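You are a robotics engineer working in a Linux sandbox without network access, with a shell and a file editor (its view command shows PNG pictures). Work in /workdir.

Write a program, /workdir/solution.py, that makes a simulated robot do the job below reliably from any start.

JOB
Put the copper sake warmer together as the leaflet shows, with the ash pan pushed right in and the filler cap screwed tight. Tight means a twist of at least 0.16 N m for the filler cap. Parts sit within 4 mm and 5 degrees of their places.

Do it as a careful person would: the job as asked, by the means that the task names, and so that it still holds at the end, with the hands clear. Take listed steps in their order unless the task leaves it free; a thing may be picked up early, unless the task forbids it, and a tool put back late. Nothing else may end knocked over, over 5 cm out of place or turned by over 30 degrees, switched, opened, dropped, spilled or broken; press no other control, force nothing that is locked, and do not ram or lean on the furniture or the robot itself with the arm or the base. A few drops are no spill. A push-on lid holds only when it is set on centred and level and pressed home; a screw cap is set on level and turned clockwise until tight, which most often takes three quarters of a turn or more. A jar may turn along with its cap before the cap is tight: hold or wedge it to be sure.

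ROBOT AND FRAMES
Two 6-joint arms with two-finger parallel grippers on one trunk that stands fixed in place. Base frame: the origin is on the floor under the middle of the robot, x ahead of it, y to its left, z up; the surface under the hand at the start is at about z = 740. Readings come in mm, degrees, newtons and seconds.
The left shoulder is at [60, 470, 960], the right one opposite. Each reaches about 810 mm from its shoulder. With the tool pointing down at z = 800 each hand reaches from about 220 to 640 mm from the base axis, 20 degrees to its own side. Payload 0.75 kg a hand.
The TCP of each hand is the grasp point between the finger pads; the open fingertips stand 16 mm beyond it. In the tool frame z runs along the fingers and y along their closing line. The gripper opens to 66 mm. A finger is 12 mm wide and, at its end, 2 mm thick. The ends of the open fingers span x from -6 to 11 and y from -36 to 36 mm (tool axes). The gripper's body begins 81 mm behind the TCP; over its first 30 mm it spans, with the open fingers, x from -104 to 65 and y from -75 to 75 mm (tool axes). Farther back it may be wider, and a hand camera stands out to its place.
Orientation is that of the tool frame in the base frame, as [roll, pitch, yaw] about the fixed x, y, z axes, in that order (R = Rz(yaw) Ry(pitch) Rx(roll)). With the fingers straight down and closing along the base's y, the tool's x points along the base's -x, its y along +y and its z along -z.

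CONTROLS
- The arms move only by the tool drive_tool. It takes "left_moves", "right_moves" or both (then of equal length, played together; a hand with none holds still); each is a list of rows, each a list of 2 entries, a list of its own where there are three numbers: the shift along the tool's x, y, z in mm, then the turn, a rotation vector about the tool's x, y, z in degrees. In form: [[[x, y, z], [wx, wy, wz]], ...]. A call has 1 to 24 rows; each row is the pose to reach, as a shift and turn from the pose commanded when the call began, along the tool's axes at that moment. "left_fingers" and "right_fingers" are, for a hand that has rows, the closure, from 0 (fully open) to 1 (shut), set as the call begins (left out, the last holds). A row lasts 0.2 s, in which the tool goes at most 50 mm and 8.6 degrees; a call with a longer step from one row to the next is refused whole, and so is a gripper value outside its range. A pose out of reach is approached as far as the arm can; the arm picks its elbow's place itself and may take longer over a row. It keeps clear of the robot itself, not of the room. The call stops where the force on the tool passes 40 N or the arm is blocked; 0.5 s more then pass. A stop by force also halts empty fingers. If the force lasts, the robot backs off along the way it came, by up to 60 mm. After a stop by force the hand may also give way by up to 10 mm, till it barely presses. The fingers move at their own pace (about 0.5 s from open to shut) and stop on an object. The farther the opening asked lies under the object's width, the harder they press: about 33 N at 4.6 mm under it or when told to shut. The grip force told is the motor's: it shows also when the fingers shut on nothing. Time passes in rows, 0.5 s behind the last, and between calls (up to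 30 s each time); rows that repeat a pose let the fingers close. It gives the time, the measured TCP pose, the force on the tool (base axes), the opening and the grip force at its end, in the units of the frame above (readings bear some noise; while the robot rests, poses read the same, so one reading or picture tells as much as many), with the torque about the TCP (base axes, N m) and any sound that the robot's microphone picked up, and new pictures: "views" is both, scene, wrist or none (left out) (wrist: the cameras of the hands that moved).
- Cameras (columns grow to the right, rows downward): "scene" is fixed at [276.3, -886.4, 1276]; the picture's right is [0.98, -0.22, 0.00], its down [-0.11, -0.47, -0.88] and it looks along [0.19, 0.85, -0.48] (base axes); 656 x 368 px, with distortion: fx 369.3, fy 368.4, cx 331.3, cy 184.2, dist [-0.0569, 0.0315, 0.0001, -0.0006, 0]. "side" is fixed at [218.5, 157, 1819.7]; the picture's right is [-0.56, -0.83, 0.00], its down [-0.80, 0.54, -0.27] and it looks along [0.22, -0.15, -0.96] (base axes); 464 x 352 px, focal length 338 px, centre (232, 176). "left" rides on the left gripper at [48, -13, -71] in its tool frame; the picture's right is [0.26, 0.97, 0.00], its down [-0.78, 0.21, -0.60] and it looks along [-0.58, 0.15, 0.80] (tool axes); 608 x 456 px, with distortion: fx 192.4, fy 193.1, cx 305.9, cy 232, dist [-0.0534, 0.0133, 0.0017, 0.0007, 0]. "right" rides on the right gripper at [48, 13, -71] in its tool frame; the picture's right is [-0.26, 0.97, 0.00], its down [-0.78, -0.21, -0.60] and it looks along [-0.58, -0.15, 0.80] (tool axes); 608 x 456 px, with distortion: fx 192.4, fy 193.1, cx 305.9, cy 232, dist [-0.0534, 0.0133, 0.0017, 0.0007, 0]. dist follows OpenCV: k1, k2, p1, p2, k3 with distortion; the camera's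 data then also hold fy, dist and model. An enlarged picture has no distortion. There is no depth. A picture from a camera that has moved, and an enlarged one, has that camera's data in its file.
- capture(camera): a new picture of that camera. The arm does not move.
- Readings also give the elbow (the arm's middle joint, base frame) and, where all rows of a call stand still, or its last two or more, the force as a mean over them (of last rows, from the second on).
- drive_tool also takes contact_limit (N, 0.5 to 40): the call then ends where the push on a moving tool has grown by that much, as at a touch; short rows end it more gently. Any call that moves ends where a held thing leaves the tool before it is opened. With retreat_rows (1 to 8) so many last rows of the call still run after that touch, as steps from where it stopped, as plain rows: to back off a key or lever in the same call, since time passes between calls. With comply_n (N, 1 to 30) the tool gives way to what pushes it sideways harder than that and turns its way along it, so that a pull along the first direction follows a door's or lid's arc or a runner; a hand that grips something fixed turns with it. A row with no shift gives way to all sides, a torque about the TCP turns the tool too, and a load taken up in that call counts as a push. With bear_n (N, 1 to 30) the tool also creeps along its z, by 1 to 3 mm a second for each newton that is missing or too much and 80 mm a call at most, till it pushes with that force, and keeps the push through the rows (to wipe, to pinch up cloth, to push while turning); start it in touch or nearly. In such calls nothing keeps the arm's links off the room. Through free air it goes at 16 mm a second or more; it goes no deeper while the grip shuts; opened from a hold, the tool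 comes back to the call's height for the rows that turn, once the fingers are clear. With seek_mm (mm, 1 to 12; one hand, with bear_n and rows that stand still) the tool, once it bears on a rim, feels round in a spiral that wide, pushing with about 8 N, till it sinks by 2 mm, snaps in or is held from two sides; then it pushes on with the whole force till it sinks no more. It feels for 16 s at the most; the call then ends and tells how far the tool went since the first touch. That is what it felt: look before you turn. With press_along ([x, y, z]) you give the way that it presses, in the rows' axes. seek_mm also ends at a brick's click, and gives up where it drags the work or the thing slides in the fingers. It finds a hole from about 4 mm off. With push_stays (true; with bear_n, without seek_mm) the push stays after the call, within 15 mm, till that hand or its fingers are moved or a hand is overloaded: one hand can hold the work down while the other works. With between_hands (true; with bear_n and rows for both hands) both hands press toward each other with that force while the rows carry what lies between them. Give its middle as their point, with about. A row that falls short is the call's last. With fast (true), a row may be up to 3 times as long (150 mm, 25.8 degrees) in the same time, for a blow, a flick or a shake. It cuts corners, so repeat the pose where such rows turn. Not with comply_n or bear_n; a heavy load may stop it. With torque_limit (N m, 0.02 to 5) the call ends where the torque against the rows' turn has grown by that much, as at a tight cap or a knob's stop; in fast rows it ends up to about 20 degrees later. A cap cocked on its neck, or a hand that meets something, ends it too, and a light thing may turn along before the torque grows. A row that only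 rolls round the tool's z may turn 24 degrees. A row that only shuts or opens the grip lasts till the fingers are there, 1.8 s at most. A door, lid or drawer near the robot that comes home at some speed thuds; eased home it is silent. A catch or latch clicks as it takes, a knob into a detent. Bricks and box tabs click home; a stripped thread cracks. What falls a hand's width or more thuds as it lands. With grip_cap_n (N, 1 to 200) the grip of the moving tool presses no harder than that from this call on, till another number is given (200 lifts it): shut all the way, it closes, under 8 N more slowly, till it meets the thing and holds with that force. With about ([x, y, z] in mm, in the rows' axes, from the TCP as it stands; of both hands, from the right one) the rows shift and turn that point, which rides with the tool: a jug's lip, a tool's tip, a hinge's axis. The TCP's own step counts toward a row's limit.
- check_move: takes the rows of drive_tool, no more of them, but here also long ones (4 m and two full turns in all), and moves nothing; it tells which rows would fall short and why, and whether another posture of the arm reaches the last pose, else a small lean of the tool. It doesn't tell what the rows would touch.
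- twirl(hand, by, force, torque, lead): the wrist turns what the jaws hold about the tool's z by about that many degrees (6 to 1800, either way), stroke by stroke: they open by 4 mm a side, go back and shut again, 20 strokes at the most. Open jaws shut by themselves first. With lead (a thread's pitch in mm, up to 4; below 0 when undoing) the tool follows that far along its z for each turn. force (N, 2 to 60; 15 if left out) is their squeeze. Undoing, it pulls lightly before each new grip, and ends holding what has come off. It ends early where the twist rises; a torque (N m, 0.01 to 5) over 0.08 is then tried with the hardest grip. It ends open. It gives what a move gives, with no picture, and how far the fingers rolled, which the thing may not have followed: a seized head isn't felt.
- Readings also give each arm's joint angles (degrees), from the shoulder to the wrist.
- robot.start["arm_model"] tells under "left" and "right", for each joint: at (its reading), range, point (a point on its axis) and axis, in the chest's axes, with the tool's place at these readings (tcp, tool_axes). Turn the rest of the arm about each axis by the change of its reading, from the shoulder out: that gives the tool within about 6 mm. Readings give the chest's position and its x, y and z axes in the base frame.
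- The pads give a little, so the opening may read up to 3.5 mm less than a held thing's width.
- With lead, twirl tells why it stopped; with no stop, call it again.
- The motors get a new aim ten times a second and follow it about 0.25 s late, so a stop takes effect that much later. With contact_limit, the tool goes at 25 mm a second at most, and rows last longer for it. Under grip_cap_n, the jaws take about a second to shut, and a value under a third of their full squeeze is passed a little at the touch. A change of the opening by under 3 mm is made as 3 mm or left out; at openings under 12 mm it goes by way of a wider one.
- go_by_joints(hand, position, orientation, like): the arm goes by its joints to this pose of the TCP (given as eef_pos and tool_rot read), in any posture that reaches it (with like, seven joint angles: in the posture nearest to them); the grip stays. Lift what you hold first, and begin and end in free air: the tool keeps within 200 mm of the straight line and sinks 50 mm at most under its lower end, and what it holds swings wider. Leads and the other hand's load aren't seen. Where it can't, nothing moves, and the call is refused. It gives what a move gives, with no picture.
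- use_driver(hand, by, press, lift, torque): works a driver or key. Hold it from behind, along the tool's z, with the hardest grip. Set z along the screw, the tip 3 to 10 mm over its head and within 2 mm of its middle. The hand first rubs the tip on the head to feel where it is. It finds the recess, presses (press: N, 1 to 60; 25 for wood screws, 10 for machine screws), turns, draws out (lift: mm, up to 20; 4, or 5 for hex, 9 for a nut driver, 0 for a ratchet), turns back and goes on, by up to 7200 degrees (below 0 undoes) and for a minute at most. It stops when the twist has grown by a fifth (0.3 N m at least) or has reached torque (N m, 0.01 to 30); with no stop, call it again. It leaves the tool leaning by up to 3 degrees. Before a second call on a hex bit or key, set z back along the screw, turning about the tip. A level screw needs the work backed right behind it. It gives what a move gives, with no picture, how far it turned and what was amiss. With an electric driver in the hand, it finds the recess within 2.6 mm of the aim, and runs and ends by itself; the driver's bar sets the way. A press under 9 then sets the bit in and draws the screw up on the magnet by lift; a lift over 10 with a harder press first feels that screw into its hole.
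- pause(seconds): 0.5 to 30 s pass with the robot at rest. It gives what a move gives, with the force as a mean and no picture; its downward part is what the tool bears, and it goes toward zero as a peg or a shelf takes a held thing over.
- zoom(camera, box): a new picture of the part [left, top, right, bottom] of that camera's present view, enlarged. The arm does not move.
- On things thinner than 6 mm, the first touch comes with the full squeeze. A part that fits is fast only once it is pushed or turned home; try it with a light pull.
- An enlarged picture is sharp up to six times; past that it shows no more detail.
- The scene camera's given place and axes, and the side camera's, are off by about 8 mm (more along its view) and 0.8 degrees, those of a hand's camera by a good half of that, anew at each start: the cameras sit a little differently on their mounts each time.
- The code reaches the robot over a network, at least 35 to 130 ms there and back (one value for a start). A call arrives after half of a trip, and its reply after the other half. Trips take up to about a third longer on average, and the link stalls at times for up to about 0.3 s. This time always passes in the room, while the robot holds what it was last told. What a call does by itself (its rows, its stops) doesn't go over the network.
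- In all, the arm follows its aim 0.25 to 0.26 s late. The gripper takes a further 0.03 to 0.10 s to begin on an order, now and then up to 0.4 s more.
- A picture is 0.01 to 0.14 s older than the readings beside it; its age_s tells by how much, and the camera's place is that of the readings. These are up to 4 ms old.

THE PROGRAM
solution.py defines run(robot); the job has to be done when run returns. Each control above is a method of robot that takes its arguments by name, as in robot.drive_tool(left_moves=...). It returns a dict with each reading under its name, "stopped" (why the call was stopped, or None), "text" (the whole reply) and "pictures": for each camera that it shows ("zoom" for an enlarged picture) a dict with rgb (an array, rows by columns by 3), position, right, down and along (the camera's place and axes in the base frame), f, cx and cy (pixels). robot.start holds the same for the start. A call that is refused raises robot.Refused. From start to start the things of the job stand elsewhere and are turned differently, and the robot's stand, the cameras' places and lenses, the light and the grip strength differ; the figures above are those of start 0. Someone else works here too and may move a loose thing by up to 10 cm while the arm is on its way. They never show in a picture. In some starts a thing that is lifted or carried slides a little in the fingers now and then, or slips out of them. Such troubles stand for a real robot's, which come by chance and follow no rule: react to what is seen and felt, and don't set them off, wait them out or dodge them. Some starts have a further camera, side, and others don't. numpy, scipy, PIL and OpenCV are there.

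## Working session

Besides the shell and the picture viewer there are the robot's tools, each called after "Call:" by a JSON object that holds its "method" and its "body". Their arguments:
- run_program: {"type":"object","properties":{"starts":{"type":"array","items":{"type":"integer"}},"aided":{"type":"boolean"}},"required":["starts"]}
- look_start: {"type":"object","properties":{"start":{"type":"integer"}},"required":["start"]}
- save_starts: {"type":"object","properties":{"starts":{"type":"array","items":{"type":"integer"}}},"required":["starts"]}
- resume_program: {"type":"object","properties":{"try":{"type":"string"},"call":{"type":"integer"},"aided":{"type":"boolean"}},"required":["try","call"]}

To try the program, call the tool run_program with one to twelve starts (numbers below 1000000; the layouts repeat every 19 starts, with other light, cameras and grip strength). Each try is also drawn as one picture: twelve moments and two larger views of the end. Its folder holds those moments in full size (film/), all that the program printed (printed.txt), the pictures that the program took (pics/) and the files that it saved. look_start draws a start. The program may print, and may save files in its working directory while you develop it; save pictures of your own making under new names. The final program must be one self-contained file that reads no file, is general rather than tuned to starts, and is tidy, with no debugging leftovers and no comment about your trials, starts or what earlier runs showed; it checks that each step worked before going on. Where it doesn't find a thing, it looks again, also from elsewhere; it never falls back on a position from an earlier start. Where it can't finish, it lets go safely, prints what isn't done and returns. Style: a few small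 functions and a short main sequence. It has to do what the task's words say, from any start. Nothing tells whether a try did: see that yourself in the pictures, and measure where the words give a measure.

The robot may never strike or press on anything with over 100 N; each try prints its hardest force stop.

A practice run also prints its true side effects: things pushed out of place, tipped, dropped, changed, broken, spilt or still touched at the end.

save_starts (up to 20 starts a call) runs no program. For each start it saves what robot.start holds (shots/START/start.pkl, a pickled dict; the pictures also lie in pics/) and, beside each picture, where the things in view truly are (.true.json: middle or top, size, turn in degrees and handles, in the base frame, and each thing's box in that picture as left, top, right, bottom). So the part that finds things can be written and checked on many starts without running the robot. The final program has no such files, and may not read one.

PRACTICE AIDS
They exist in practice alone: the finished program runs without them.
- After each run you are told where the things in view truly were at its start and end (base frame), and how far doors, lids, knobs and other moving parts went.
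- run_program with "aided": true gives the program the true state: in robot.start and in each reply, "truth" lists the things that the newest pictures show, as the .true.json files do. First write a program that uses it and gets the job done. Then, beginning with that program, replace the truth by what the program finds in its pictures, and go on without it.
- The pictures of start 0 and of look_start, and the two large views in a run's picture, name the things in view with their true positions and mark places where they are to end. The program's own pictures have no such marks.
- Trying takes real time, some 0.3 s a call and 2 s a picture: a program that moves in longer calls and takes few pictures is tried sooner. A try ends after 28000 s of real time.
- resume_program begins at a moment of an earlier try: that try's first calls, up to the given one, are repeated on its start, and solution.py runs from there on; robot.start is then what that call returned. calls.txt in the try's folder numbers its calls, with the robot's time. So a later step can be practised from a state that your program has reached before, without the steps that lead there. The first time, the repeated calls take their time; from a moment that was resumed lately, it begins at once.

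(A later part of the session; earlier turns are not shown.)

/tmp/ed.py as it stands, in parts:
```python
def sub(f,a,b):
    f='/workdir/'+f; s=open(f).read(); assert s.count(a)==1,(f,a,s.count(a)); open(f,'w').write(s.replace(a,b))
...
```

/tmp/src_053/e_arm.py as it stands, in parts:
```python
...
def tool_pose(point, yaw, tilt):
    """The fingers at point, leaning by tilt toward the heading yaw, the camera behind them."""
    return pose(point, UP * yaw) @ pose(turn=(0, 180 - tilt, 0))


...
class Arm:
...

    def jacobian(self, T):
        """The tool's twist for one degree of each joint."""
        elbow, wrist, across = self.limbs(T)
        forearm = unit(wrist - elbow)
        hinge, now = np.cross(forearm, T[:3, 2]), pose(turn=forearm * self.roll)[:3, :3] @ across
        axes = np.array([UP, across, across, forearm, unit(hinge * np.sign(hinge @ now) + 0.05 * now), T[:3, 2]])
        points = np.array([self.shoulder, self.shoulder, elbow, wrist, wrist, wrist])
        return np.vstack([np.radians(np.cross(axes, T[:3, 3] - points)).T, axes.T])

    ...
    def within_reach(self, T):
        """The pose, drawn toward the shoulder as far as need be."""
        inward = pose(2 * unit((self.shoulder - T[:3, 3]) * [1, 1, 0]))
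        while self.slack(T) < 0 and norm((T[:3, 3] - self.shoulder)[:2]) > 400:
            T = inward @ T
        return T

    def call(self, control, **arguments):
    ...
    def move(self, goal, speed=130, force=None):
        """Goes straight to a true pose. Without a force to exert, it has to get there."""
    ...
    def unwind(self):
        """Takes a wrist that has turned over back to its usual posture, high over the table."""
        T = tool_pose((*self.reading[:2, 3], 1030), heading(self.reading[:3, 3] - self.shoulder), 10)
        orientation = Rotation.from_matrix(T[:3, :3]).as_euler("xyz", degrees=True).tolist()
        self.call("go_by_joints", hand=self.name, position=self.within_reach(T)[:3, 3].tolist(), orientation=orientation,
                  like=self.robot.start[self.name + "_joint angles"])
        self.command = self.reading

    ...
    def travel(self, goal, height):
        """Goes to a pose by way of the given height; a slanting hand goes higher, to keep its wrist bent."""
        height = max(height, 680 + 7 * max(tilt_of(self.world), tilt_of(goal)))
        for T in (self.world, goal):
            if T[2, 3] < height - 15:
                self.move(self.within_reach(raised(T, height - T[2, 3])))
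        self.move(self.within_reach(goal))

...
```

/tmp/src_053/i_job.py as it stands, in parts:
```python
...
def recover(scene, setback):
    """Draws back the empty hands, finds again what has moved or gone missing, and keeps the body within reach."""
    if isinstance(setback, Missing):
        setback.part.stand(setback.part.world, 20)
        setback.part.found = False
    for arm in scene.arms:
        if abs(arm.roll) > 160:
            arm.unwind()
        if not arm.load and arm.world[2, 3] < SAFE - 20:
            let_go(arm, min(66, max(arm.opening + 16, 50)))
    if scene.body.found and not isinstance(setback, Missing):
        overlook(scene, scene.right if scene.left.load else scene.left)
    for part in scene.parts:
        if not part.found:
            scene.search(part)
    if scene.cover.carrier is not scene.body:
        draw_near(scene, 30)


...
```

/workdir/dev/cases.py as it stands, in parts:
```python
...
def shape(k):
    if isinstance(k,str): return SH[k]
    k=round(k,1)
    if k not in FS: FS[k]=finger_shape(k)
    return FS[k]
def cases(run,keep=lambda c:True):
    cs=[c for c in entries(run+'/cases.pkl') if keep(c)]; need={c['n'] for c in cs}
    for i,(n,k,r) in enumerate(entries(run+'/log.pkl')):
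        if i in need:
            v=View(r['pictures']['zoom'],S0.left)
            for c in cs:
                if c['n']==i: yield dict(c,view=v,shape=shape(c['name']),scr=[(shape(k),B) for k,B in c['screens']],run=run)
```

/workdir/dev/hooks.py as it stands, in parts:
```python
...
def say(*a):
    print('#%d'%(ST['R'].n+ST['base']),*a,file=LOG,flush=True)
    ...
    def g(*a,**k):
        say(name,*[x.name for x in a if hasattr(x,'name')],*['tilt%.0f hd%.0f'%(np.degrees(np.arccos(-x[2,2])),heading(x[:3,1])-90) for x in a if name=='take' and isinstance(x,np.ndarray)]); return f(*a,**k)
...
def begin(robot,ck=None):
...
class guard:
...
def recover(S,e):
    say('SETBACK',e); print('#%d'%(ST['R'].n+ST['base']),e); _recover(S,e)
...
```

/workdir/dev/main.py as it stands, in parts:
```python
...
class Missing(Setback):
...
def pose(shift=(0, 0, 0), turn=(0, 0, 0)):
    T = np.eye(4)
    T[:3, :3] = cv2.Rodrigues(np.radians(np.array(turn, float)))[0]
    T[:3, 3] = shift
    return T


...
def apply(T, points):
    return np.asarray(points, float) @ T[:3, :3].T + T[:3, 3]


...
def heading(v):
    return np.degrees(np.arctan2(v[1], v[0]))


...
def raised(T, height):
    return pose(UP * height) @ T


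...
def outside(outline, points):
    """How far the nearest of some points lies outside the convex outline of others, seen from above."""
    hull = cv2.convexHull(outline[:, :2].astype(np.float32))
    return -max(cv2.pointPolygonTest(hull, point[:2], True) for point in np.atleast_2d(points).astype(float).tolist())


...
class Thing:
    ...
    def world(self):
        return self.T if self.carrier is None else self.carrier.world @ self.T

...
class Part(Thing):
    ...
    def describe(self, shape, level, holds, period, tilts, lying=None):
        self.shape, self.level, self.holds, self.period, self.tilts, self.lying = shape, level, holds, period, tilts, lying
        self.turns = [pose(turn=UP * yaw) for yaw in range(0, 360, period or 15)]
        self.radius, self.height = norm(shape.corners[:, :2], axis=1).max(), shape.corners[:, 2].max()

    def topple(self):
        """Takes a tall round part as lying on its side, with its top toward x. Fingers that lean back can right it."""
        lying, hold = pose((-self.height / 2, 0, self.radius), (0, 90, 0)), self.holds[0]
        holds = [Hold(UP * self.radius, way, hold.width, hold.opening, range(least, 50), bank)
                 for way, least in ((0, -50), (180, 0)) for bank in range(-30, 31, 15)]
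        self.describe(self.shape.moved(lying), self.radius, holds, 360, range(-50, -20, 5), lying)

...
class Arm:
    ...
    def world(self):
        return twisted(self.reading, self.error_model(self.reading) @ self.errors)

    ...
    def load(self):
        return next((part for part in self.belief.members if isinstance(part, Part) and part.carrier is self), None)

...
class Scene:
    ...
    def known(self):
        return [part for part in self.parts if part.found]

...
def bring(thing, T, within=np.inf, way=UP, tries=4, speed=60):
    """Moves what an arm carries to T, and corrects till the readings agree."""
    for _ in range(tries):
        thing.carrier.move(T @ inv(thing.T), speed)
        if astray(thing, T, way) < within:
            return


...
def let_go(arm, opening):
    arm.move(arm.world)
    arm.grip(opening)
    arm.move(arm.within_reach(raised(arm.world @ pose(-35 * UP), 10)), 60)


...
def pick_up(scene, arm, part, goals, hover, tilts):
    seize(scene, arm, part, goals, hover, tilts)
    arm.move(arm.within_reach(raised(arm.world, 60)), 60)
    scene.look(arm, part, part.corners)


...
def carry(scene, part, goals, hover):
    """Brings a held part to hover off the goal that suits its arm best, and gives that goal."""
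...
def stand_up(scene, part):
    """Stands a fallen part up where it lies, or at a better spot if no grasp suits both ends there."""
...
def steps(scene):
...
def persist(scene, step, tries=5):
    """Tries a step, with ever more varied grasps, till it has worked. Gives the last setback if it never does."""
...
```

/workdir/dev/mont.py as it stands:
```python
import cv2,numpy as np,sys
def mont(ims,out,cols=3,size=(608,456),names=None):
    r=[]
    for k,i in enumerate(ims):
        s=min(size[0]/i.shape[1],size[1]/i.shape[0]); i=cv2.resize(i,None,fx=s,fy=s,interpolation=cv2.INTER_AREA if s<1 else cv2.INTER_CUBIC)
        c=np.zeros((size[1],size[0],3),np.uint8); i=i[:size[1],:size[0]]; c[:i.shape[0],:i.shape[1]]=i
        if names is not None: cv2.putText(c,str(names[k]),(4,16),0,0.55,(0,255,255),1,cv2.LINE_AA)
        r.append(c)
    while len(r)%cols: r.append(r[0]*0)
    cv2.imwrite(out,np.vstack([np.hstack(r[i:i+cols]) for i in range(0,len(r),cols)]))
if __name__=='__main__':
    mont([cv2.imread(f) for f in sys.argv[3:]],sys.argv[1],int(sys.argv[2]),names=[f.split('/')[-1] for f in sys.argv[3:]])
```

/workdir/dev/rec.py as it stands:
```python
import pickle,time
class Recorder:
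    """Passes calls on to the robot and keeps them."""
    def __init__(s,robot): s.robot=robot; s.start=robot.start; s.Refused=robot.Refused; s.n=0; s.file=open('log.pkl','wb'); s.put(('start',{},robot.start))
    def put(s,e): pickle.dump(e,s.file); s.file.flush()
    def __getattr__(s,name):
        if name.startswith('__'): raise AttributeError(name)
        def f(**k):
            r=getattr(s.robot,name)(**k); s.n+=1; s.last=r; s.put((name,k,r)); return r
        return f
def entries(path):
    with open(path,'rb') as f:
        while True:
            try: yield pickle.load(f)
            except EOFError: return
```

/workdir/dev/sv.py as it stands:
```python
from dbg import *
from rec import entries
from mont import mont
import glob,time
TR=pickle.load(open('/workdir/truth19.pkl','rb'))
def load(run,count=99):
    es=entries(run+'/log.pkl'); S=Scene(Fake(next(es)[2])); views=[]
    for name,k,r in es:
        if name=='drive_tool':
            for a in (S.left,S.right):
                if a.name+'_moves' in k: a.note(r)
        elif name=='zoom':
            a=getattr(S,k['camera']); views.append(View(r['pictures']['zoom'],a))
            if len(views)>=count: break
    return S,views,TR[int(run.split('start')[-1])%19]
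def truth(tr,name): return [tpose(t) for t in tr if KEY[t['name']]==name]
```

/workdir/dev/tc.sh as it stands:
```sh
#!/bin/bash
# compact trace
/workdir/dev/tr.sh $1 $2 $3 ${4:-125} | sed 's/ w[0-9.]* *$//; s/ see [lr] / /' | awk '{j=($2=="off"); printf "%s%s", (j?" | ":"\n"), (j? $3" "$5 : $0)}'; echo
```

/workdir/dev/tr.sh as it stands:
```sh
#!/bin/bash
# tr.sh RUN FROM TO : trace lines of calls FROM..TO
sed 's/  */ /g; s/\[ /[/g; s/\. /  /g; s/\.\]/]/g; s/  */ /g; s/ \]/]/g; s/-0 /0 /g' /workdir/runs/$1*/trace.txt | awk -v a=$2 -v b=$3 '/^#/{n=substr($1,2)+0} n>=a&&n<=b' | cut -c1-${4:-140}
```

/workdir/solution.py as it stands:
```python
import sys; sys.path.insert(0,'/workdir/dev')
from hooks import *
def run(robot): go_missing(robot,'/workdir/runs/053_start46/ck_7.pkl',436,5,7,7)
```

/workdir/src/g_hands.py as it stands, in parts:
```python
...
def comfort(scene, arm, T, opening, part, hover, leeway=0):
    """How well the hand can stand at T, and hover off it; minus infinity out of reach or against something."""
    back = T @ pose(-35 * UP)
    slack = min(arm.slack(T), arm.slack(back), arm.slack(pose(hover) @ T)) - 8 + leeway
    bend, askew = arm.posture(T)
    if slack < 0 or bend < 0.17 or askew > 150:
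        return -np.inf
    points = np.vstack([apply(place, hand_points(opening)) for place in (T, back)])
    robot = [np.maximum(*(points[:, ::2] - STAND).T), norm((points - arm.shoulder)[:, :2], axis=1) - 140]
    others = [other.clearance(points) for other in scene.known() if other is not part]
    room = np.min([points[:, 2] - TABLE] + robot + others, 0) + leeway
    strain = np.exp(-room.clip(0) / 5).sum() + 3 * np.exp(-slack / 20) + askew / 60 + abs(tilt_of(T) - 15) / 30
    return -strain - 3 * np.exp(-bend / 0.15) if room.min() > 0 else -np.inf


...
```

Call:
{"method": "resume_program", "body": {"try": "053_start46", "call": 436}}

```text
start 46: the program ran to its end; ended at 818 s after 92 calls; force stops 0; side effects: none; picture: runs/054_start46/film.png
truly, at the start (base frame, mm): copper warmer body middle [648.0, -162.0, 809.0], turned -102.0 degrees; ash pan middle [421.0, 64.0, 755.0], turned -102.0 degrees; iron fire pot middle [523.0, 179.0, 778.0], turned -110.0 degrees; charcoal briquette middle [438.0, 230.0, 763.0], turned -87.0 degrees; snack grill middle [613.0, 108.0, 772.0], turned 4.0 degrees; bath cover middle [474.0, -460.0, 757.0], turned -97.0 degrees; tin beaker middle [646.0, -374.0, 798.0], turned -118.0 degrees; beaker lid middle [393.0, -246.0, 754.0], turned -125.0 degrees; tin beaker middle [603.0, -512.0, 798.0], turned -99.0 degrees; beaker lid middle [480.0, -321.0, 754.0], turned -70.0 degrees; sake thermometer middle [629.0, 254.0, 786.0], turned -90.0 degrees; filler cap middle [431.0, -84.0, 749.0], turned -53.0 degrees
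truly, at the end (base frame, mm): copper warmer body middle [451.0, -9.0, 809.0], turned -119.0 degrees; ash pan middle [461.0, 100.0, 768.0], turned -119.0 degrees; iron fire pot middle [500.0, 78.0, 844.0], turned -60.0 degrees; charcoal briquette middle [499.0, 78.0, 875.0], turned -102.0 degrees; snack grill middle [500.0, 78.0, 882.0], turned 61.0 degrees; bath cover middle [438.0, -30.0, 876.0], turned -119.0 degrees; tin beaker middle [476.0, -12.0, 842.0], turned -103.0 degrees; beaker lid middle [393.0, -246.0, 754.0], turned -125.0 degrees; tin beaker middle [603.0, -512.0, 798.0], turned -99.0 degrees; beaker lid middle [480.0, -321.0, 754.0], turned -70.0 degrees; sake thermometer middle [629.0, 254.0, 786.0], turned -90.0 degrees; filler cap middle [285.0, -158.0, 749.0], turned -42.0 degrees
#436 the beaker is not where it was
```

```bash
cd /workdir && dev/tc.sh 054_start46 470 528 130 | cut -c1-160 | head -90; ls runs/054_start46/ov | tr '\n' ' '
```

```text
#474 seat beaker bath cover
#474 stand_up beaker
#475 mv l [-52 100 49] miss [-0.9 -0.2 0.7 -0.7 -0.3 0.2] F [2 0 -5]
#475 take right beaker tilt33 hd0
#476 grip 62 -> 61.8
#477 mv r [147 108 -37] miss [3 -0.7 -3.4 -0.1 0.9 -0.3] F [-8 -6 -3]
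#478 mv r [144 109 -34] miss [-1.4 1.1 -3.6 -0.4 0.3 0.1] F [-16 -12 -3]
#479 mv r [1 -1 -134] miss [0 -0.6 0.3 -0.5 0.2 0.2] F [-3 -2 4]
#480 beaker 0.59/0.59/0.59 n152 [1.1 1.2 0 0 -0.1 0.1]
#481 mv r [-1 1 -40] miss [0.6 -0.8 -0.3 0.2 -0.2 -0.1] F [1 0 4]
#482 beaker 0.74 n86 [0.1 0 0 0 -0.1 -0.1]
#483 mv r [12 -15 -30] miss [1.1 -0.1 0.9 0.2 -0.4 -0.2] F [-12 -8 6]
#484 grip 0 -> 47.4
#485 mv r [0 0 60] miss [-1.4 -0.3 -6 -0.2 0.9 0.3] F [2 2 -9]
#486 beaker 0.72 n140 [-0.3 -2.8 -1 1.3 0.6 -0.1]
#486 carry beaker
#487 mv r [-45 -17 281] miss [-1 1.1 4.3 0.3 -0.4 -0.1] F [-12 -10 -9]
#488 mv r [23 -1 -2] miss [0.1 -3.2 -2.5 -0.6 0.4 -0.1] F [23 8 7]
#489 mv r [23 2 0] miss [-0.2 -0.5 -3.2 0.4 0.1 0.2] F [5 1 2]
#490 mv r [0 1 -275] miss [4.4 2.3 5.3 0 -0.5 0] F [-12 -1 3]
#491 beaker 0.67 n140 [1.1 -0.3 -0.5 -0.3 -1 -0]
#492 mv r [-4 -2 -30] miss [-1.1 0.7 1 0.3 -0.3 -0.2] F [-2 -1 4]
#493 mv r [0 0 0] miss [0.1 0 -0.1 0.1 0 -0] F [-3 -2 4]
#494 grip 62 -> 62.4
#495 mv r [-8 -29 27] miss [-1.1 0.7 -1.1 0.3 0.6 0.2] F [13 1 -8]
#496 beaker 0.78 n73 [0.1 -0.2 1.3 -0.1 -0.1 0]
#496 take right beaker tilt30 hd-75
#497 grip 62 -> 62.4
#498 mv r [0 0 272] miss [-0.6 -0.8 0.1 0.1 -0.3 -0.3] F [-6 0 -5]
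#499 mv r [-5 35 -0] miss [0.2 1 1.5 -0.5 0.2 0] F [-14 -7 -8]
#500 mv r [0 -1 -187] miss [-2.2 0.7 -1.6 -0.2 0.3 -0.2] F [1 0 4]
#501 beaker 0.62 n231 [-1.1 -1.4 -0.1 -0.1 -0.1 0]
#502 mv r [4 -3 -38] miss [0.6 -0.3 0 0.1 0 -0] F [1 1 5]
#503 beaker 0.79 n190 [0.1 0.5 0.3 0 0 0]
#504 mv r [14 4 -26] miss [2 -0.1 1.9 0.1 0 -0] F [-10 -4 2]
#505 mv r [-2 0 -2] miss [-0.4 -1.4 -1.8 0.1 0 -0.2] F [13 5 -6]
#506 mv r [0 1 2] miss [-0.3 -0.5 0.2 0 0 0.1] F [2 0 -8]
#507 grip 0 -> 47.4
#508 mv r [0 0 60] miss [-1.5 0.5 -4 0 0.1 0.2] F [2 1 -10]
#509 beaker 0.69 n222 [0.3 -0.9 0.6 -0.2 0.1 0]
#509 carry beaker
#510 mv r [0 0 137] miss [-0.5 1.3 1.9 -0.1 0 0.1] F [-14 -6 -7]
#511 mv r [-129 254 -2] miss [-2.6 1.8 -3.9 -0.9 -0.5 0.4] F [-13 -15 -8]
#512 mv r [3 -2 -36] miss [1.4 -2.1 -2.2 -0.2 0.2 -0.4] F [15 17 1]
#513 body 0.97 n24 [0 0.2 0 0 0 -0]
#513 beaker 0.68 n219 [0.6 0.9 0.7 0 -0.2 0]
#513 bath cover 0.66 n69 [0.3 -0.2 0.1 0.1 0 0.2]
#513 line_up beaker bath cover
#514 body 0.96 n24 [0 0.1 -0.1 0 0 -0.1]
#514 beaker 0.78 n147 [0 0 0.1 -0.1 -0.1 -0]
#514 bath cover 0.79 n70 [0.1 0.1 0.1 0.1 0 0.1] | 2.2 23.1
#515 mv r [-2 2 -14] miss [1.8 -0.9 0.9 0.1 -0.1 -0.2] F [-1 -2 -0]
#516 body 0.83 n19 [0 0 0 0 0 -0]
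#516 beaker 0.74 n180 [0 0 -0.1 0.1 0 0]
#516 bath cover 0.80 n66 [0.1 -0.2 0.1 0 0 0.1] | 2.0 10.0
#517 mv r [-2 1 -6] miss [-0.3 1 -0.3 -0.1 0 0.3] F [14 16 -2]
#518 body 0.97 n20 [0 0.1 -0.1 0 0 -0]
#518 beaker 0.70 n220 [0 0 0 0 0 0]
#518 bath cover 0.79 n60 [0.1 0 0.1 0 0 0] | 0.9 3.6
#519 mv r [0 -1 -8] miss [-1.5 -1.7 -1.4 -0.3 0.5 -0.2] F [13 15 1] w47.4 f3 
#520 body 0.98 n21 [0 0.4 0.3 0 0 -0.1]
#520 beaker 0.74 n188 [0.2 -0.3 0 -0.2 -0.1 -0]
#520 bath cover 0.74 n40 [-0.6 -0.3 0.4 0.1 -0.1 0] | 3.3 -5.7
#521 mv r [2 3 -82] miss [0.2 0.3 2.4 -0.1 -0.2 -0.2] F [2 2 7] w47.4 f1 
#521 leave beaker bath cover
#522 mv r [0 0 0] miss [0 0 0 0 0 -0] F [-2 -2 1]
#523 grip 62 -> 62.4
#524 mv r [-12 -12 40] miss [-0.9 -0.3 4.7 0.3 -0.1 -0.1] F [11 12 -2]
#525 body 0.96 n34 [0 0.4 0.2 0 0 -0]
#525 bath cover 0.76 n117 [1.1 -0.3 0.5 0.2 0.2 -0]
#525 beaker 0.66 n134 [0.3 0.1 -0.3 0.8 0 0] | 0.3 -0.3
#525 LEFT beaker [0.3 0 -0.3 0.7 0.1 -0]
#525 DONE a beaker
#526 mv r [0 0 39] miss [-0.1 0.8 1.1 0.3 -0.4 0.2] F [2 2 -6]
#527 mv r [-79 -221 34] miss [-3 -0.3 1.8 0.6 -0.2 -0.1] F [8 6 -0]
#528 mv r [-76 -220 33] miss [2 2.4 1.7 0.6 -0.4 0.3] F [2 1 -4]
438.jpg 440.jpg 442.jpg 444.jpg 446.jpg 448.jpg 450.jpg 452.jpg 454.jpg 458.jpg 460.jpg 462.jpg 464.jpg 466.jpg 468.jpg 470.jpg 472.jpg 474.jpg 480.jpg 482.jpg 486.jpg 491.jpg 496.jpg 501.jpg 503.jpg 509.jpg 513.jpg 514.jpg 516.jpg 518.jpg 520.jpg 525.jpg 
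```

```bash
cd /workdir/runs/054_start46/ov && python3 /workdir/dev/mont.py /tmp/m.png 3 480.jpg 486.jpg 491.jpg 496.jpg 501.jpg 525.jpg
```

```text
(no output)
```

View /tmp/m.png

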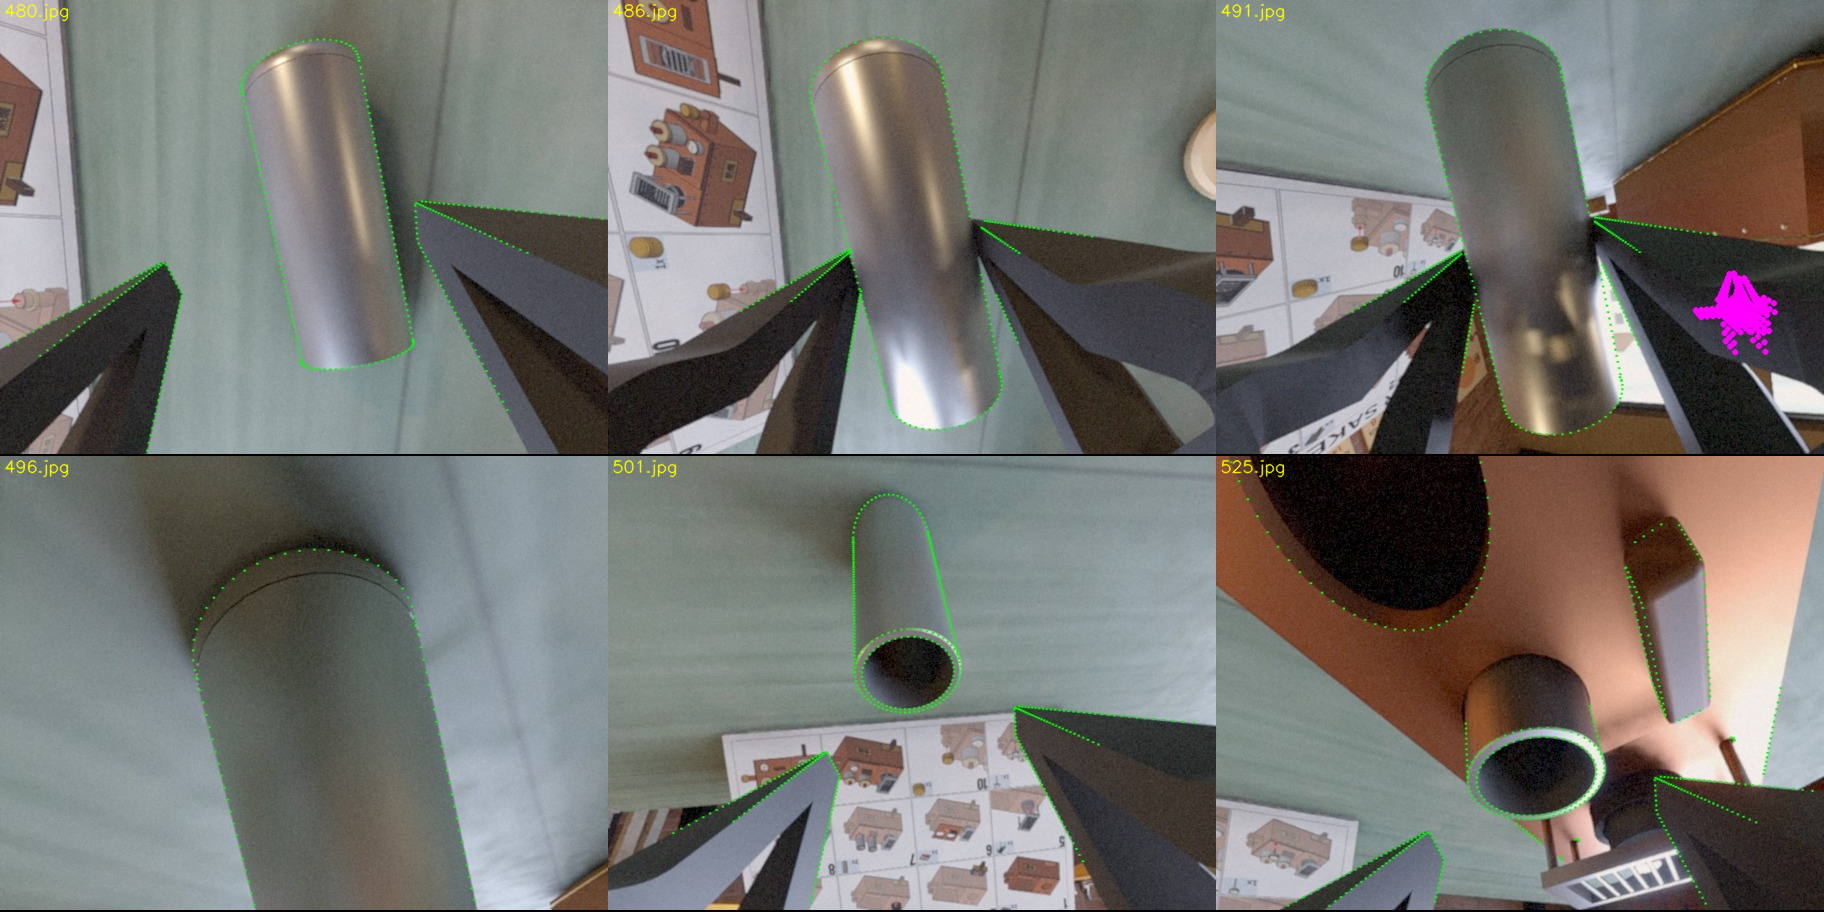

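```bash
cd /workdir && cat >> dev/hooks.py <<'EOF'
_support=Scene.support
def support(s,part,T,views,doubt,count=4):
    r=_support(s,part,T,views,doubt,count)
    if part.lying is not None: say('  support',T[:2,3].round(0),round(heading(T[:,0])),count,'%.3f'%r)
    return r
Scene.support=support
def lay_down(S,part,yaw):
    """practice only: lays a part on its side near where it stands"""
    arm=part.arm; upright=part.upright; T0=part.world
    part.topple(); L=part.lying; holds=part.holds; part.describe(*upright)
    part.holds=[h._replace(point=UP*part.height/2,tilts=range(30,60)) for h in part.holds]
    goals=[pose(T0[:3,3]+[dx,dy,0],UP*(yaw+d))@L@pose(turn=UP*r) for d in (-15,0,15) for r in (-15,0,15) for dx,dy in ((0,0),(-30,0),(-60,0),(30,0))]
    goals=[g for g in goals if all(min(outside(o.corners,apply(g,part.shape.corners)),outside(apply(g,part.shape.corners),o.corners))>3 for o in S.known() if o is not part)]
    M.pick_up(S,arm,part,goals,25*UP,STEEP_TILTS); g=M.carry(S,part,goals,25*UP); M.bring(part,raised(g,2),speed=40); M.let_go(arm,66)
    print('laid',part.name,apply(g,UP*part.height/2).round(),round(heading(g[:,2]))); part.describe(*upright); part.put(T0,[1]*6)
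def go_fallen(robot,ck,step,index,yaws):
    S=begin(robot,ck); part=S.parts[index]
    with guard():
        for yaw in yaws:
            lay_down(S,part,yaw); M.recover(S,Missing(part)); print('found',part.lying is not None,part.world[:3,3].round(),round(heading(part.world[:,0])))
            def up():
                if part.lying is not None: M.stand_up(S,part)
            e=M.persist(S,up,3); print('stood',e,part.world[:3,3].round())
        print(M.persist(S,list(M.steps(S))[step][1],3))
        M.persist(S,partial(M.withdraw,S),2)
EOF
cat > dev/fall.sh <<'EOF'
#!/bin/bash
# fall.sh RUN STEP PARTINDEX "yaws"
D=$(ls -d /workdir/runs/$1*|head -1); grep -h "CHECKPOINT $2\$" $D/trace.txt
printf "import sys; sys.path.insert(0,'/workdir/dev')\nfrom hooks import *\ndef run(robot): go_fallen(robot,'$D/ck_$2.pkl',$2,$3,[$4])\n" > /workdir/solution.py
EOF
chmod +x dev/fall.sh; dev/fall.sh 053_start41 3 4 "170,100,-110"
```

```text
#257 CHECKPOINT 3
```

Call:
{"method": "resume_program", "body": {"try": "053_start41", "call": 257}}

```text
start 41: the program ran to its end; ended at 454 s after 19 calls; force stops 0; side effects: kd pot is still touched; picture: runs/055_start41/film.png
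truly, at the start (base frame, mm): copper warmer body middle [656.0, 55.0, 809.0], turned -95.0 degrees; ash pan middle [390.0, 239.0, 755.0], turned -87.0 degrees; iron fire pot middle [529.0, 416.0, 778.0], turned -115.0 degrees; charcoal briquette middle [459.0, 324.0, 763.0], turned -98.0 degrees; snack grill middle [702.0, 308.0, 772.0], turned 10.0 degrees; bath cover middle [470.0, -297.0, 757.0], turned -125.0 degrees; tin beaker middle [617.0, -195.0, 798.0], turned -96.0 degrees; beaker lid middle [352.0, 74.0, 754.0], turned -106.0 degrees; tin beaker middle [616.0, -316.0, 798.0], turned -83.0 degrees; beaker lid middle [373.0, -79.0, 754.0], turned -53.0 degrees; sake thermometer middle [629.0, 454.0, 786.0], turned -90.0 degrees; filler cap middle [468.0, 67.0, 749.0], turned -66.0 degrees
truly, at the end (base frame, mm): copper warmer body middle [473.0, 0.0, 809.0], turned -110.0 degrees; ash pan middle [464.0, 108.0, 768.0], turned -110.0 degrees; iron fire pot middle [458.0, 425.0, 1187.0], turned -116.0 degrees; charcoal briquette middle [459.0, 324.0, 763.0], turned -98.0 degrees; snack grill middle [579.0, 521.0, 772.0], turned -30.0 degrees; bath cover middle [470.0, -297.0, 757.0], turned -125.0 degrees; tin beaker middle [617.0, -195.0, 798.0], turned -96.0 degrees; beaker lid middle [362.0, -201.0, 754.0], turned -121.0 degrees; tin beaker middle [616.0, -316.0, 798.0], turned -83.0 degrees; beaker lid middle [280.0, -141.0, 754.0], turned -38.0 degrees; sake thermometer middle [629.0, 454.0, 786.0], turned -90.0 degrees; filler cap middle [281.0, -220.0, 749.0], turned -6.0 degrees
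FAILED Setback('the left arm does not get through')
```

```bash
cd /workdir; dev/tc.sh 055_start41 257 280 170 | cut -c1-200 | head -50; cd dev; python3 - <<'EOF'
from sv import *
for k,(n,a,r) in enumerate(entries('/workdir/runs/055_start41/log.pkl')):
    if 'left_joint angles' in r and k>9: print(k+257,n,r['left_joint angles'],r['left_eef_pos'],r['left_tool_rot'])
EOF
```

```text
#258 mv r [0 0 59] miss [1.7 0 2 0.4 0 0] F [-16 -15 -4]
#259 mv r [-108 -252 34] miss [-2.2 -1.4 2.1 0.7 -0.3 -0.5] F [10 7 0]
#260 mv r [-106 -250 32] miss [0.1 -0.1 -0.3 0.8 -0.4 0.2] F [6 0 1]
#260 take left fire pot tilt45 hd90
#261 grip 66 -> 65.9
#262 mv l [0 0 177] miss [-0.2 -0.3 1.2 -0.4 0.2 -0.2] F [1 -2 -6]
#263 mv l [61 129 -1] miss [0.1 0.5 -0.5 0 0 0] F [-7 5 -1]
#264 mv l [61 128 -0] miss [-0.2 0 -0.9 -0.3 0.3 0.1] F [-14 7 -2]
#265 mv l [0 0 -142] miss [-1 1.3 -0.7 -0.1 0.2 -0.1] F [-1 1 3]
#266 fire pot 0.73 n221 [-1.1 -0.3 -0.2 -0.2 0.1 0]
#267 mv l [-1 -1 -39] miss [0.7 1 1.2 0.2 0 0.4] F [1 -1 2]
#268 fire pot 0.79 n205 [-0.4 -0.4 0.2 -0.2 0 0]
#269 mv l [-3 -2 -0] miss [-0.7 0.7 -3.3 0 0.1 -0] F [16 -8 -6]
#270 fire pot 0.80 n204 [0.1 -0.3 -0.1 -0.1 0 -0]
#271 mv l [-1 24 -22] miss [1.1 -1.1 1.8 -0.1 -0.2 -0.2] F [3 -2 2]
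#272 mv l [-1 1 -2] miss [0.6 -0.5 1 -0.1 -0.3 0] F [1 0 3]
#273 grip 0 -> 55.2
#274 mv l [0 0 60] miss [-0.9 0.3 -6.5 0.2 0.6 0.5] F [4 -1 -11]
#275 fire pot 0.73 n141 [-0.5 0.5 1.6 1.3 -0.1 -0]
#275 carry fire pot
#276 mv l [-77 10 392] miss [4.2 -1 -35.6 -1.1 -1.2 -0.9] F [-14 7 -13] w55.2 SHORT joint 5 at its end 
#276 File "/workdir/dev/main.py", line 1078, in carry
 part.carrier.travel(pose(hover) @ goal @ inv(part.T), tallest + part.hold.point[2] + 30)
 ~~~~~~~~~~~~~~~~~~~^^^^^^^^^^^^^^^^^^^^^^^^^^^^^^^^^^^^^^^^^^^^^^^^^^^^^^^^^^^^^^^^^^^^^
 File "/workdir/dev/main.py", line 766, in travel
 self.move(self.within_reach(raised(T, height - T[2, 3])))
 ~~~~~~~~~^^^^^^^^^^^^^^^^^^^^^^^^^^^^^^^^^^^^^^^^^^^^^^^^
 File "/workdir/dev/main.py", line 722, in move
 raise Setback(f"the {self.name} arm does not get through")
main.Setback: the left arm does not get through

267 drive_tool [24.3, 50.6, 0.0, 69.2, -38.7, 87.2, 126.9] [531.2, 394.0, 815.3] [176.3, 45.5, -90.5]
269 drive_tool [24.4, 50.5, 0.0, 70.1, -38.6, 86.3, 127.1] [529.5, 393.6, 811.2] [176.2, 45.1, -90.9]
271 drive_tool [21.9, 51.2, 0.0, 73.3, -40.0, 81.6, 128.2] [531.2, 417.2, 790.6] [176.8, 45.0, -90.6]
272 drive_tool [21.9, 51.3, 0.0, 73.3, -40.0, 81.7, 128.5] [530.7, 417.8, 789.8] [176.9, 45.1, -90.3]
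273 drive_tool [22.0, 51.3, 0.0, 73.5, -40.3, 81.7, 128.9] [530.1, 417.7, 789.7] [177.1, 45.4, -90.1]
274 drive_tool [22.0, 45.7, 0.0, 73.1, -39.5, 86.9, 124.7] [528.9, 417.7, 842.7] [176.1, 45.4, -90.4]
276 drive_tool [24.2, 22.6, 0.0, 42.6, -48.6, 125.7, 87.9] [457.9, 424.6, 1193.9] [177.4, 42.9, -91.4]
```

```bash
cd /workdir && sed -i 's/for d in (-15,0,15) for r in (-15,0,15) for dx,dy in ((0,0),(-30,0),(-60,0),(30,0))/for d in (0,) for r in range(0,360,15) for dx,dy in ((0,0),(-30,0),(-60,0),(30,0))/; s/tilts=range(30,60)) for h in part.holds\]/tilts=range(35,50)) for h in part.holds]/' dev/hooks.py && dev/fall.sh 053_start41 3 4 "170,100,-110"
```

```text
#257 CHECKPOINT 3
```

Call:
{"method": "resume_program", "body": {"try": "053_start41", "call": 257}}

```text
start 41: the program ran to its end; ended at 479 s after 31 calls; force stops 0; side effects: none; picture: runs/056_start41/film.png
truly, at the start (base frame, mm): copper warmer body middle [656.0, 55.0, 809.0], turned -95.0 degrees; ash pan middle [390.0, 239.0, 755.0], turned -87.0 degrees; iron fire pot middle [529.0, 416.0, 778.0], turned -115.0 degrees; charcoal briquette middle [459.0, 324.0, 763.0], turned -98.0 degrees; snack grill middle [702.0, 308.0, 772.0], turned 10.0 degrees; bath cover middle [470.0, -297.0, 757.0], turned -125.0 degrees; tin beaker middle [617.0, -195.0, 798.0], turned -96.0 degrees; beaker lid middle [352.0, 74.0, 754.0], turned -106.0 degrees; tin beaker middle [616.0, -316.0, 798.0], turned -83.0 degrees; beaker lid middle [373.0, -79.0, 754.0], turned -53.0 degrees; sake thermometer middle [629.0, 454.0, 786.0], turned -90.0 degrees; filler cap middle [468.0, 67.0, 749.0], turned -66.0 degrees
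truly, at the end (base frame, mm): copper warmer body middle [473.0, 0.0, 809.0], turned -110.0 degrees; ash pan middle [464.0, 108.0, 768.0], turned -110.0 degrees; iron fire pot middle [474.0, 409.0, 768.0], turned -100.0 degrees; charcoal briquette middle [459.0, 324.0, 763.0], turned -98.0 degrees; snack grill middle [579.0, 521.0, 772.0], turned -30.0 degrees; bath cover middle [470.0, -297.0, 757.0], turned -125.0 degrees; tin beaker middle [617.0, -195.0, 798.0], turned -96.0 degrees; beaker lid middle [362.0, -201.0, 754.0], turned -121.0 degrees; tin beaker middle [616.0, -316.0, 798.0], turned -83.0 degrees; beaker lid middle [280.0, -141.0, 754.0], turned -38.0 degrees; sake thermometer middle [629.0, 454.0, 786.0], turned -90.0 degrees; filler cap middle [281.0, -220.0, 749.0], turned -6.0 degrees
laid fire pot [473. 417. 768.] 170
#282 the fire pot is not where it was
FAILED Setback('the left arm does not get through')
```

```bash
cd /workdir && dev/tc.sh 056_start41 275 300 170 | cut -c1-200 | grep -v "^ *~" | head -50; cd dev; python3 - <<'EOF'
from sv import *
for k,(n,a,r) in enumerate(entries('/workdir/runs/056_start41/log.pkl')):
    if 'left_joint angles' in r and k>17 and n=='drive_tool': print(k+257,r['left_joint angles'],r['left_eef_pos'],r['left_tool_rot'])
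EOF
```

```text
#275 mv l [0 0 171] miss [-1.2 -1.4 -1.8 0 0.3 0.2] F [4 -1 -9]
#276 mv l [-34 5 1] miss [-1.5 0.7 2.1 0.1 0.3 -0.3] F [16 -2 -1]
#277 mv l [-32 4 -1] miss [-1.6 0.4 -0.2 -0.2 -0.1 0.1] F [10 1 -2]
#278 mv l [2 0 -216] miss [-4.3 9.6 -8.6 2.9 3.7 1.5] F [-4 0 4]
#279 mv l [4 -10 -14] miss [0.4 -2 0 -0.2 0.1 -0.6] F [-4 0 3]
#280 mv l [0 0 0] miss [0.9 -0.1 0.6 0 -0.1 0] F [-5 0 2]
#281 grip 66 -> 65.9
#282 mv l [-24 11 33] miss [2.2 0.1 3.3 -0.2 -0.9 -0.2] F [6 0 -9]
#282 SETBACK the fire pot is not where it was
#282 recover
#283 mv l [0 0 0] miss [-0.2 0.1 -0.1 0.1 0 0.1] F [4 1 -10]
#284 grip 66 -> 65.9
#285 mv l [-24 11 33] miss [0.3 -0.2 0.5 0.1 0.2 0.1] F [6 1 -8]
#287 mv l [21 -4 -1] miss [-11.9 5 -2.1 16.5 -7.1 -31] F [-6 2 -0] w65.9 SHORT joint 6 at its end 
#288 mv l [32 -9 1] miss [-31.1 9.8 -0.9 42.1 -18.6 -80.6] F [-5 -1 1] w65.9 SHORT joint 6 at its end 
#288 File "/workdir/dev/main.py", line 885, in tour
 arm.travel(tool_pose((x, y * side, z), yaw * side, tilt), SAFE)
 File "/workdir/dev/main.py", line 766, in travel
 self.move(self.within_reach(raised(T, height - T[2, 3])))
 File "/workdir/dev/main.py", line 722, in move
 raise Setback(f"the {self.name} arm does not get through")
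main.Setback: the left arm does not get through

275 [21.7, 34.6, 0.0, 59.2, -40.1, 105.4, 107.6] [529.6, 416.5, 1009.6] [175.3, 43.9, -91.7]
276 [8.6, 11.6, 0.0, 84.5, -4.4, 78.0, 141.9] [494.8, 419.6, 1011.7] [-172.9, -1.9, -47.5]
277 [-3.1, -11.4, 0.0, 125.1, 44.9, 30.8, 141.4] [465.1, 419.6, 1009.6] [157.1, -42.6, 5.6]
278 [-2.5, 23.1, 0.0, 135.9, 143.3, 27.8, 35.9] [475.2, 432.6, 794.1] [161.5, -43.1, 5.9]
279 [-2.7, 28.5, 0.0, 135.5, 145.9, 36.9, 31.7] [480.2, 422.4, 780.5] [157.0, -46.6, 7.2]
280 [-2.7, 28.5, 0.0, 135.4, 145.9, 36.9, 31.8] [481.1, 422.3, 781.1] [157.0, -46.7, 7.2]
281 [-2.7, 28.5, 0.0, 135.2, 145.9, 37.1, 31.6] [482.6, 421.9, 782.3] [156.9, -47.1, 7.2]
282 [-5.4, 19.2, 0.0, 141.0, 139.6, 35.7, 36.0] [460.3, 431.7, 819.0] [156.3, -47.9, 7.3]
283 [-5.4, 19.1, 0.0, 141.1, 139.6, 35.7, 36.0] [460.1, 431.8, 818.9] [156.4, -47.9, 7.3]
284 [-5.4, 19.1, 0.0, 141.1, 139.6, 35.7, 36.0] [459.9, 431.8, 818.9] [156.4, -47.9, 7.3]
285 [-8.3, 9.0, 0.0, 145.8, 129.2, 32.5, 45.2] [435.0, 440.6, 852.1] [156.2, -47.5, 7.2]
286 [-8.7, -20.4, 0.0, 132.2, 49.6, 35.1, 133.7] [423.0, 437.1, 1020.6] [156.2, -44.7, 5.6]
287 [-2.4, -20.4, 0.0, 132.3, 31.5, 25.6, 174.4] [430.7, 440.0, 1014.5] [147.7, -36.6, 31.1]
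288 [-2.5, -20.2, 0.0, 132.2, 32.2, 25.4, 174.4] [432.1, 440.5, 1015.1] [146.9, -36.3, 32.1]
```

```bash
cd /workdir/dev && cat > _e.py <<'EOF'
from ed import *
sub('src/e_arm.py','''    def jacobian(self, T):''','''    def swivel(self, T):
        """How far the hand at T is turned out of the arm's plane, seen from above."""
        return (heading(T[:, 1]) - heading(T[:3, 3] - self.shoulder) + 90) % 360 - 180

    def neutral(self):
        """The hand high over its present place, hanging in the arm's plane."""
        point = np.maximum(self.reading[:3, 3], (-np.inf, -np.inf, 1030))
        return self.within_reach(tool_pose(point, heading(point - self.shoulder), 10))

    def jacobian(self, T):''')
sub('src/e_arm.py','''        T = tool_pose((*self.reading[:2, 3], 1030), heading(self.reading[:3, 3] - self.shoulder), 10)
        orientation = Rotation.from_matrix(T[:3, :3]).as_euler("xyz", degrees=True).tolist()
        self.call("go_by_joints", hand=self.name, position=self.within_reach(T)[:3, 3].tolist(), orientation=orientation,
''','''        T = self.neutral()
        orientation = Rotation.from_matrix(T[:3, :3]).as_euler("xyz", degrees=True).tolist()
        self.call("go_by_joints", hand=self.name, position=T[:3, 3].tolist(), orientation=orientation,
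''')
sub('src/e_arm.py','''        for T in (self.world, goal):
            if T[2, 3] < height - 15:''','''        for T in (self.world, goal):
            if abs(self.swivel(T) - self.swivel(self.world)) > 150:
                self.move(self.neutral())
            if T[2, 3] < height - 15:''')
sub('src/g_hands.py','''    if slack < 0 or bend < 0.17 or askew > 150:''','''    if slack < 0 or bend < 0.17 or max(askew, abs(arm.swivel(T))) > 150:''')
sub('src/i_job.py','''        if abs(arm.roll) > 160:
            arm.unwind()
        if not arm.load and arm.world[2, 3] < SAFE - 20:
            let_go(arm, min(66, max(arm.opening + 16, 50)))
''','''        if not arm.load and arm.world[2, 3] < SAFE - 20:
            let_go(arm, min(66, max(arm.opening + 16, 50)))
        if max(abs(arm.roll), abs(arm.wrist)) > 160:
            arm.unwind()
''')
EOF
python3 _e.py; cd ..; printf "import sys; sys.path.insert(0,'/workdir/dev')\nfrom hooks import *\ndef run(robot): go_missing(robot,'/workdir/runs/053_start41/ck_3.pkl',288,4,3,3)\n" > solution.py; head -3 runs/056_start41/calls.txt; tail -2 runs/056_start41/calls.txt
```

```text
1 4.0 s drive_tool
2 6.6 s drive_tool
3 6.6 s zoom
287 477.5 s drive_tool
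288 478.5 s drive_tool
```

Call:
{"method": "resume_program", "body": {"try": "056_start41", "call": 288}}

```text
start 41: the program ran to its end; ended at 543 s after 25 calls; force stops 0; side effects: none; picture: runs/057_start41/film.png
truly, at the start (base frame, mm): copper warmer body middle [656.0, 55.0, 809.0], turned -95.0 degrees; ash pan middle [390.0, 239.0, 755.0], turned -87.0 degrees; iron fire pot middle [529.0, 416.0, 778.0], turned -115.0 degrees; charcoal briquette middle [459.0, 324.0, 763.0], turned -98.0 degrees; snack grill middle [702.0, 308.0, 772.0], turned 10.0 degrees; bath cover middle [470.0, -297.0, 757.0], turned -125.0 degrees; tin beaker middle [617.0, -195.0, 798.0], turned -96.0 degrees; beaker lid middle [352.0, 74.0, 754.0], turned -106.0 degrees; tin beaker middle [616.0, -316.0, 798.0], turned -83.0 degrees; beaker lid middle [373.0, -79.0, 754.0], turned -53.0 degrees; sake thermometer middle [629.0, 454.0, 786.0], turned -90.0 degrees; filler cap middle [468.0, 67.0, 749.0], turned -66.0 degrees
truly, at the end (base frame, mm): copper warmer body middle [473.0, 0.0, 809.0], turned -110.0 degrees; ash pan middle [464.0, 108.0, 768.0], turned -110.0 degrees; iron fire pot middle [474.0, 409.0, 768.0], turned -100.0 degrees; charcoal briquette middle [459.0, 324.0, 763.0], turned -98.0 degrees; snack grill middle [579.0, 521.0, 772.0], turned -30.0 degrees; bath cover middle [470.0, -297.0, 757.0], turned -125.0 degrees; tin beaker middle [617.0, -195.0, 798.0], turned -96.0 degrees; beaker lid middle [362.0, -201.0, 754.0], turned -121.0 degrees; tin beaker middle [616.0, -316.0, 798.0], turned -83.0 degrees; beaker lid middle [280.0, -141.0, 754.0], turned -38.0 degrees; sake thermometer middle [629.0, 454.0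, 786.0], turned -90.0 degrees; filler cap middle [281.0, -220.0, 749.0], turned -6.0 degrees
#288 the fire pot is not where it was
#307 the fire pot is out of reach
#309 the fire pot is out of reach
GAVE UP the fire pot the fire pot is out of reach
```

```bash
cd /workdir && dev/tc.sh 057_start41 288 320 170 | cut -c1-200 | grep -v "^ *~" | head -50; cd dev; python3 - <<'EOF'
from sv import *
for k,(n,a,r) in enumerate(entries('/workdir/runs/057_start41/log.pkl')):
    if 'left_joint angles' in r and k<5: print(k+288,n,r['left_joint angles'],r['left_eef_pos'],r['left_tool_rot'],r['clock'])
EOF
ls ../runs/057_start41/ov
```

```text
#288 SETBACK the fire pot is not where it was
#288 recover
#307 draw_near
#307 seat fire pot body
#307 set_aside fire pot
#307 SETBACK the fire pot is out of reach
#307 recover
#308 mv l [67 -319 19] miss [1.6 -0.5 -5.9 1.1 0.1 -0.1] F [-11 12 -6]
#309 body 0.79 n553 [-0.3 -0.4 0 -0.1 0 0]
#309 draw_near
#309 seat fire pot body
#309 set_aside fire pot
#309 SETBACK the fire pot is out of reach
#309 recover
#310 mv l [-1 0 6] miss [-0.6 0.6 -2.6 0.3 0.3 0.1] F [14 -16 5]
#311 body 0.78 n555 [0.1 -0.1 0 0 0 0]
#311 draw_near
#311 seat fire pot body
#311 set_aside fire pot
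#311 GAVE UP the fire pot the fire pot is out of reach
#312 mv l [-58 210 16] miss [-1.7 1.3 0.7 -0.5 -0.1 0.1] F [9 -6 2]
#313 mv l [-56 208 16] miss [-0.9 -0.6 -0.7 -0.9 -0.2 0.1] F [8 -1 1]
288 start [-2.5, -20.2, 0.0, 132.2, 32.2, 25.4, 174.4] [432.0, 440.5, 1014.8] [146.9, -36.3, 32.1] 478.5
289 go_by_joints [4.3, -3.5, 0.0, 101.5, 0.3, 72.8, 0.1] [429.1, 441.0, 1024.0] [-179.7, 9.2, 175.9] 481.5
290 drive_tool [4.6, 8.9, 0.0, 91.3, 2.2, 72.8, -6.4] [482.9, 428.6, 996.2] [-178.6, 7.3, 169.7] 483.1
292 drive_tool [-3.2, 14.4, 0.0, 82.6, 2.2, 85.7, -34.3] [480.6, 486.2, 999.6] [-176.7, -1.0, 149.1] 485.4
291.jpg
293.jpg
295.jpg
297.jpg
299.jpg
301.jpg
303.jpg
305.jpg
307.jpg
309.jpg
311.jpg
```

```bash
cd /workdir/runs/057_start41/ov && python3 /workdir/dev/mont.py /tmp/m.png 3 291.jpg 293.jpg 295.jpg 303.jpg 307.jpg 309.jpg; cd /workdir/dev; python3 - <<'EOF'
import pickle
f=open('/workdir/runs/057_start41/cases.pkl','rb')
import numpy as np
while True:
    try: c=pickle.load(f)
    except EOFError: break
    if c['name']=='fire pot': print(c['n'],c['ok'],round(c['share'],2),(c['cam']@c['T'])[:3,3].round())
EOF
```

```text
(no output)
```

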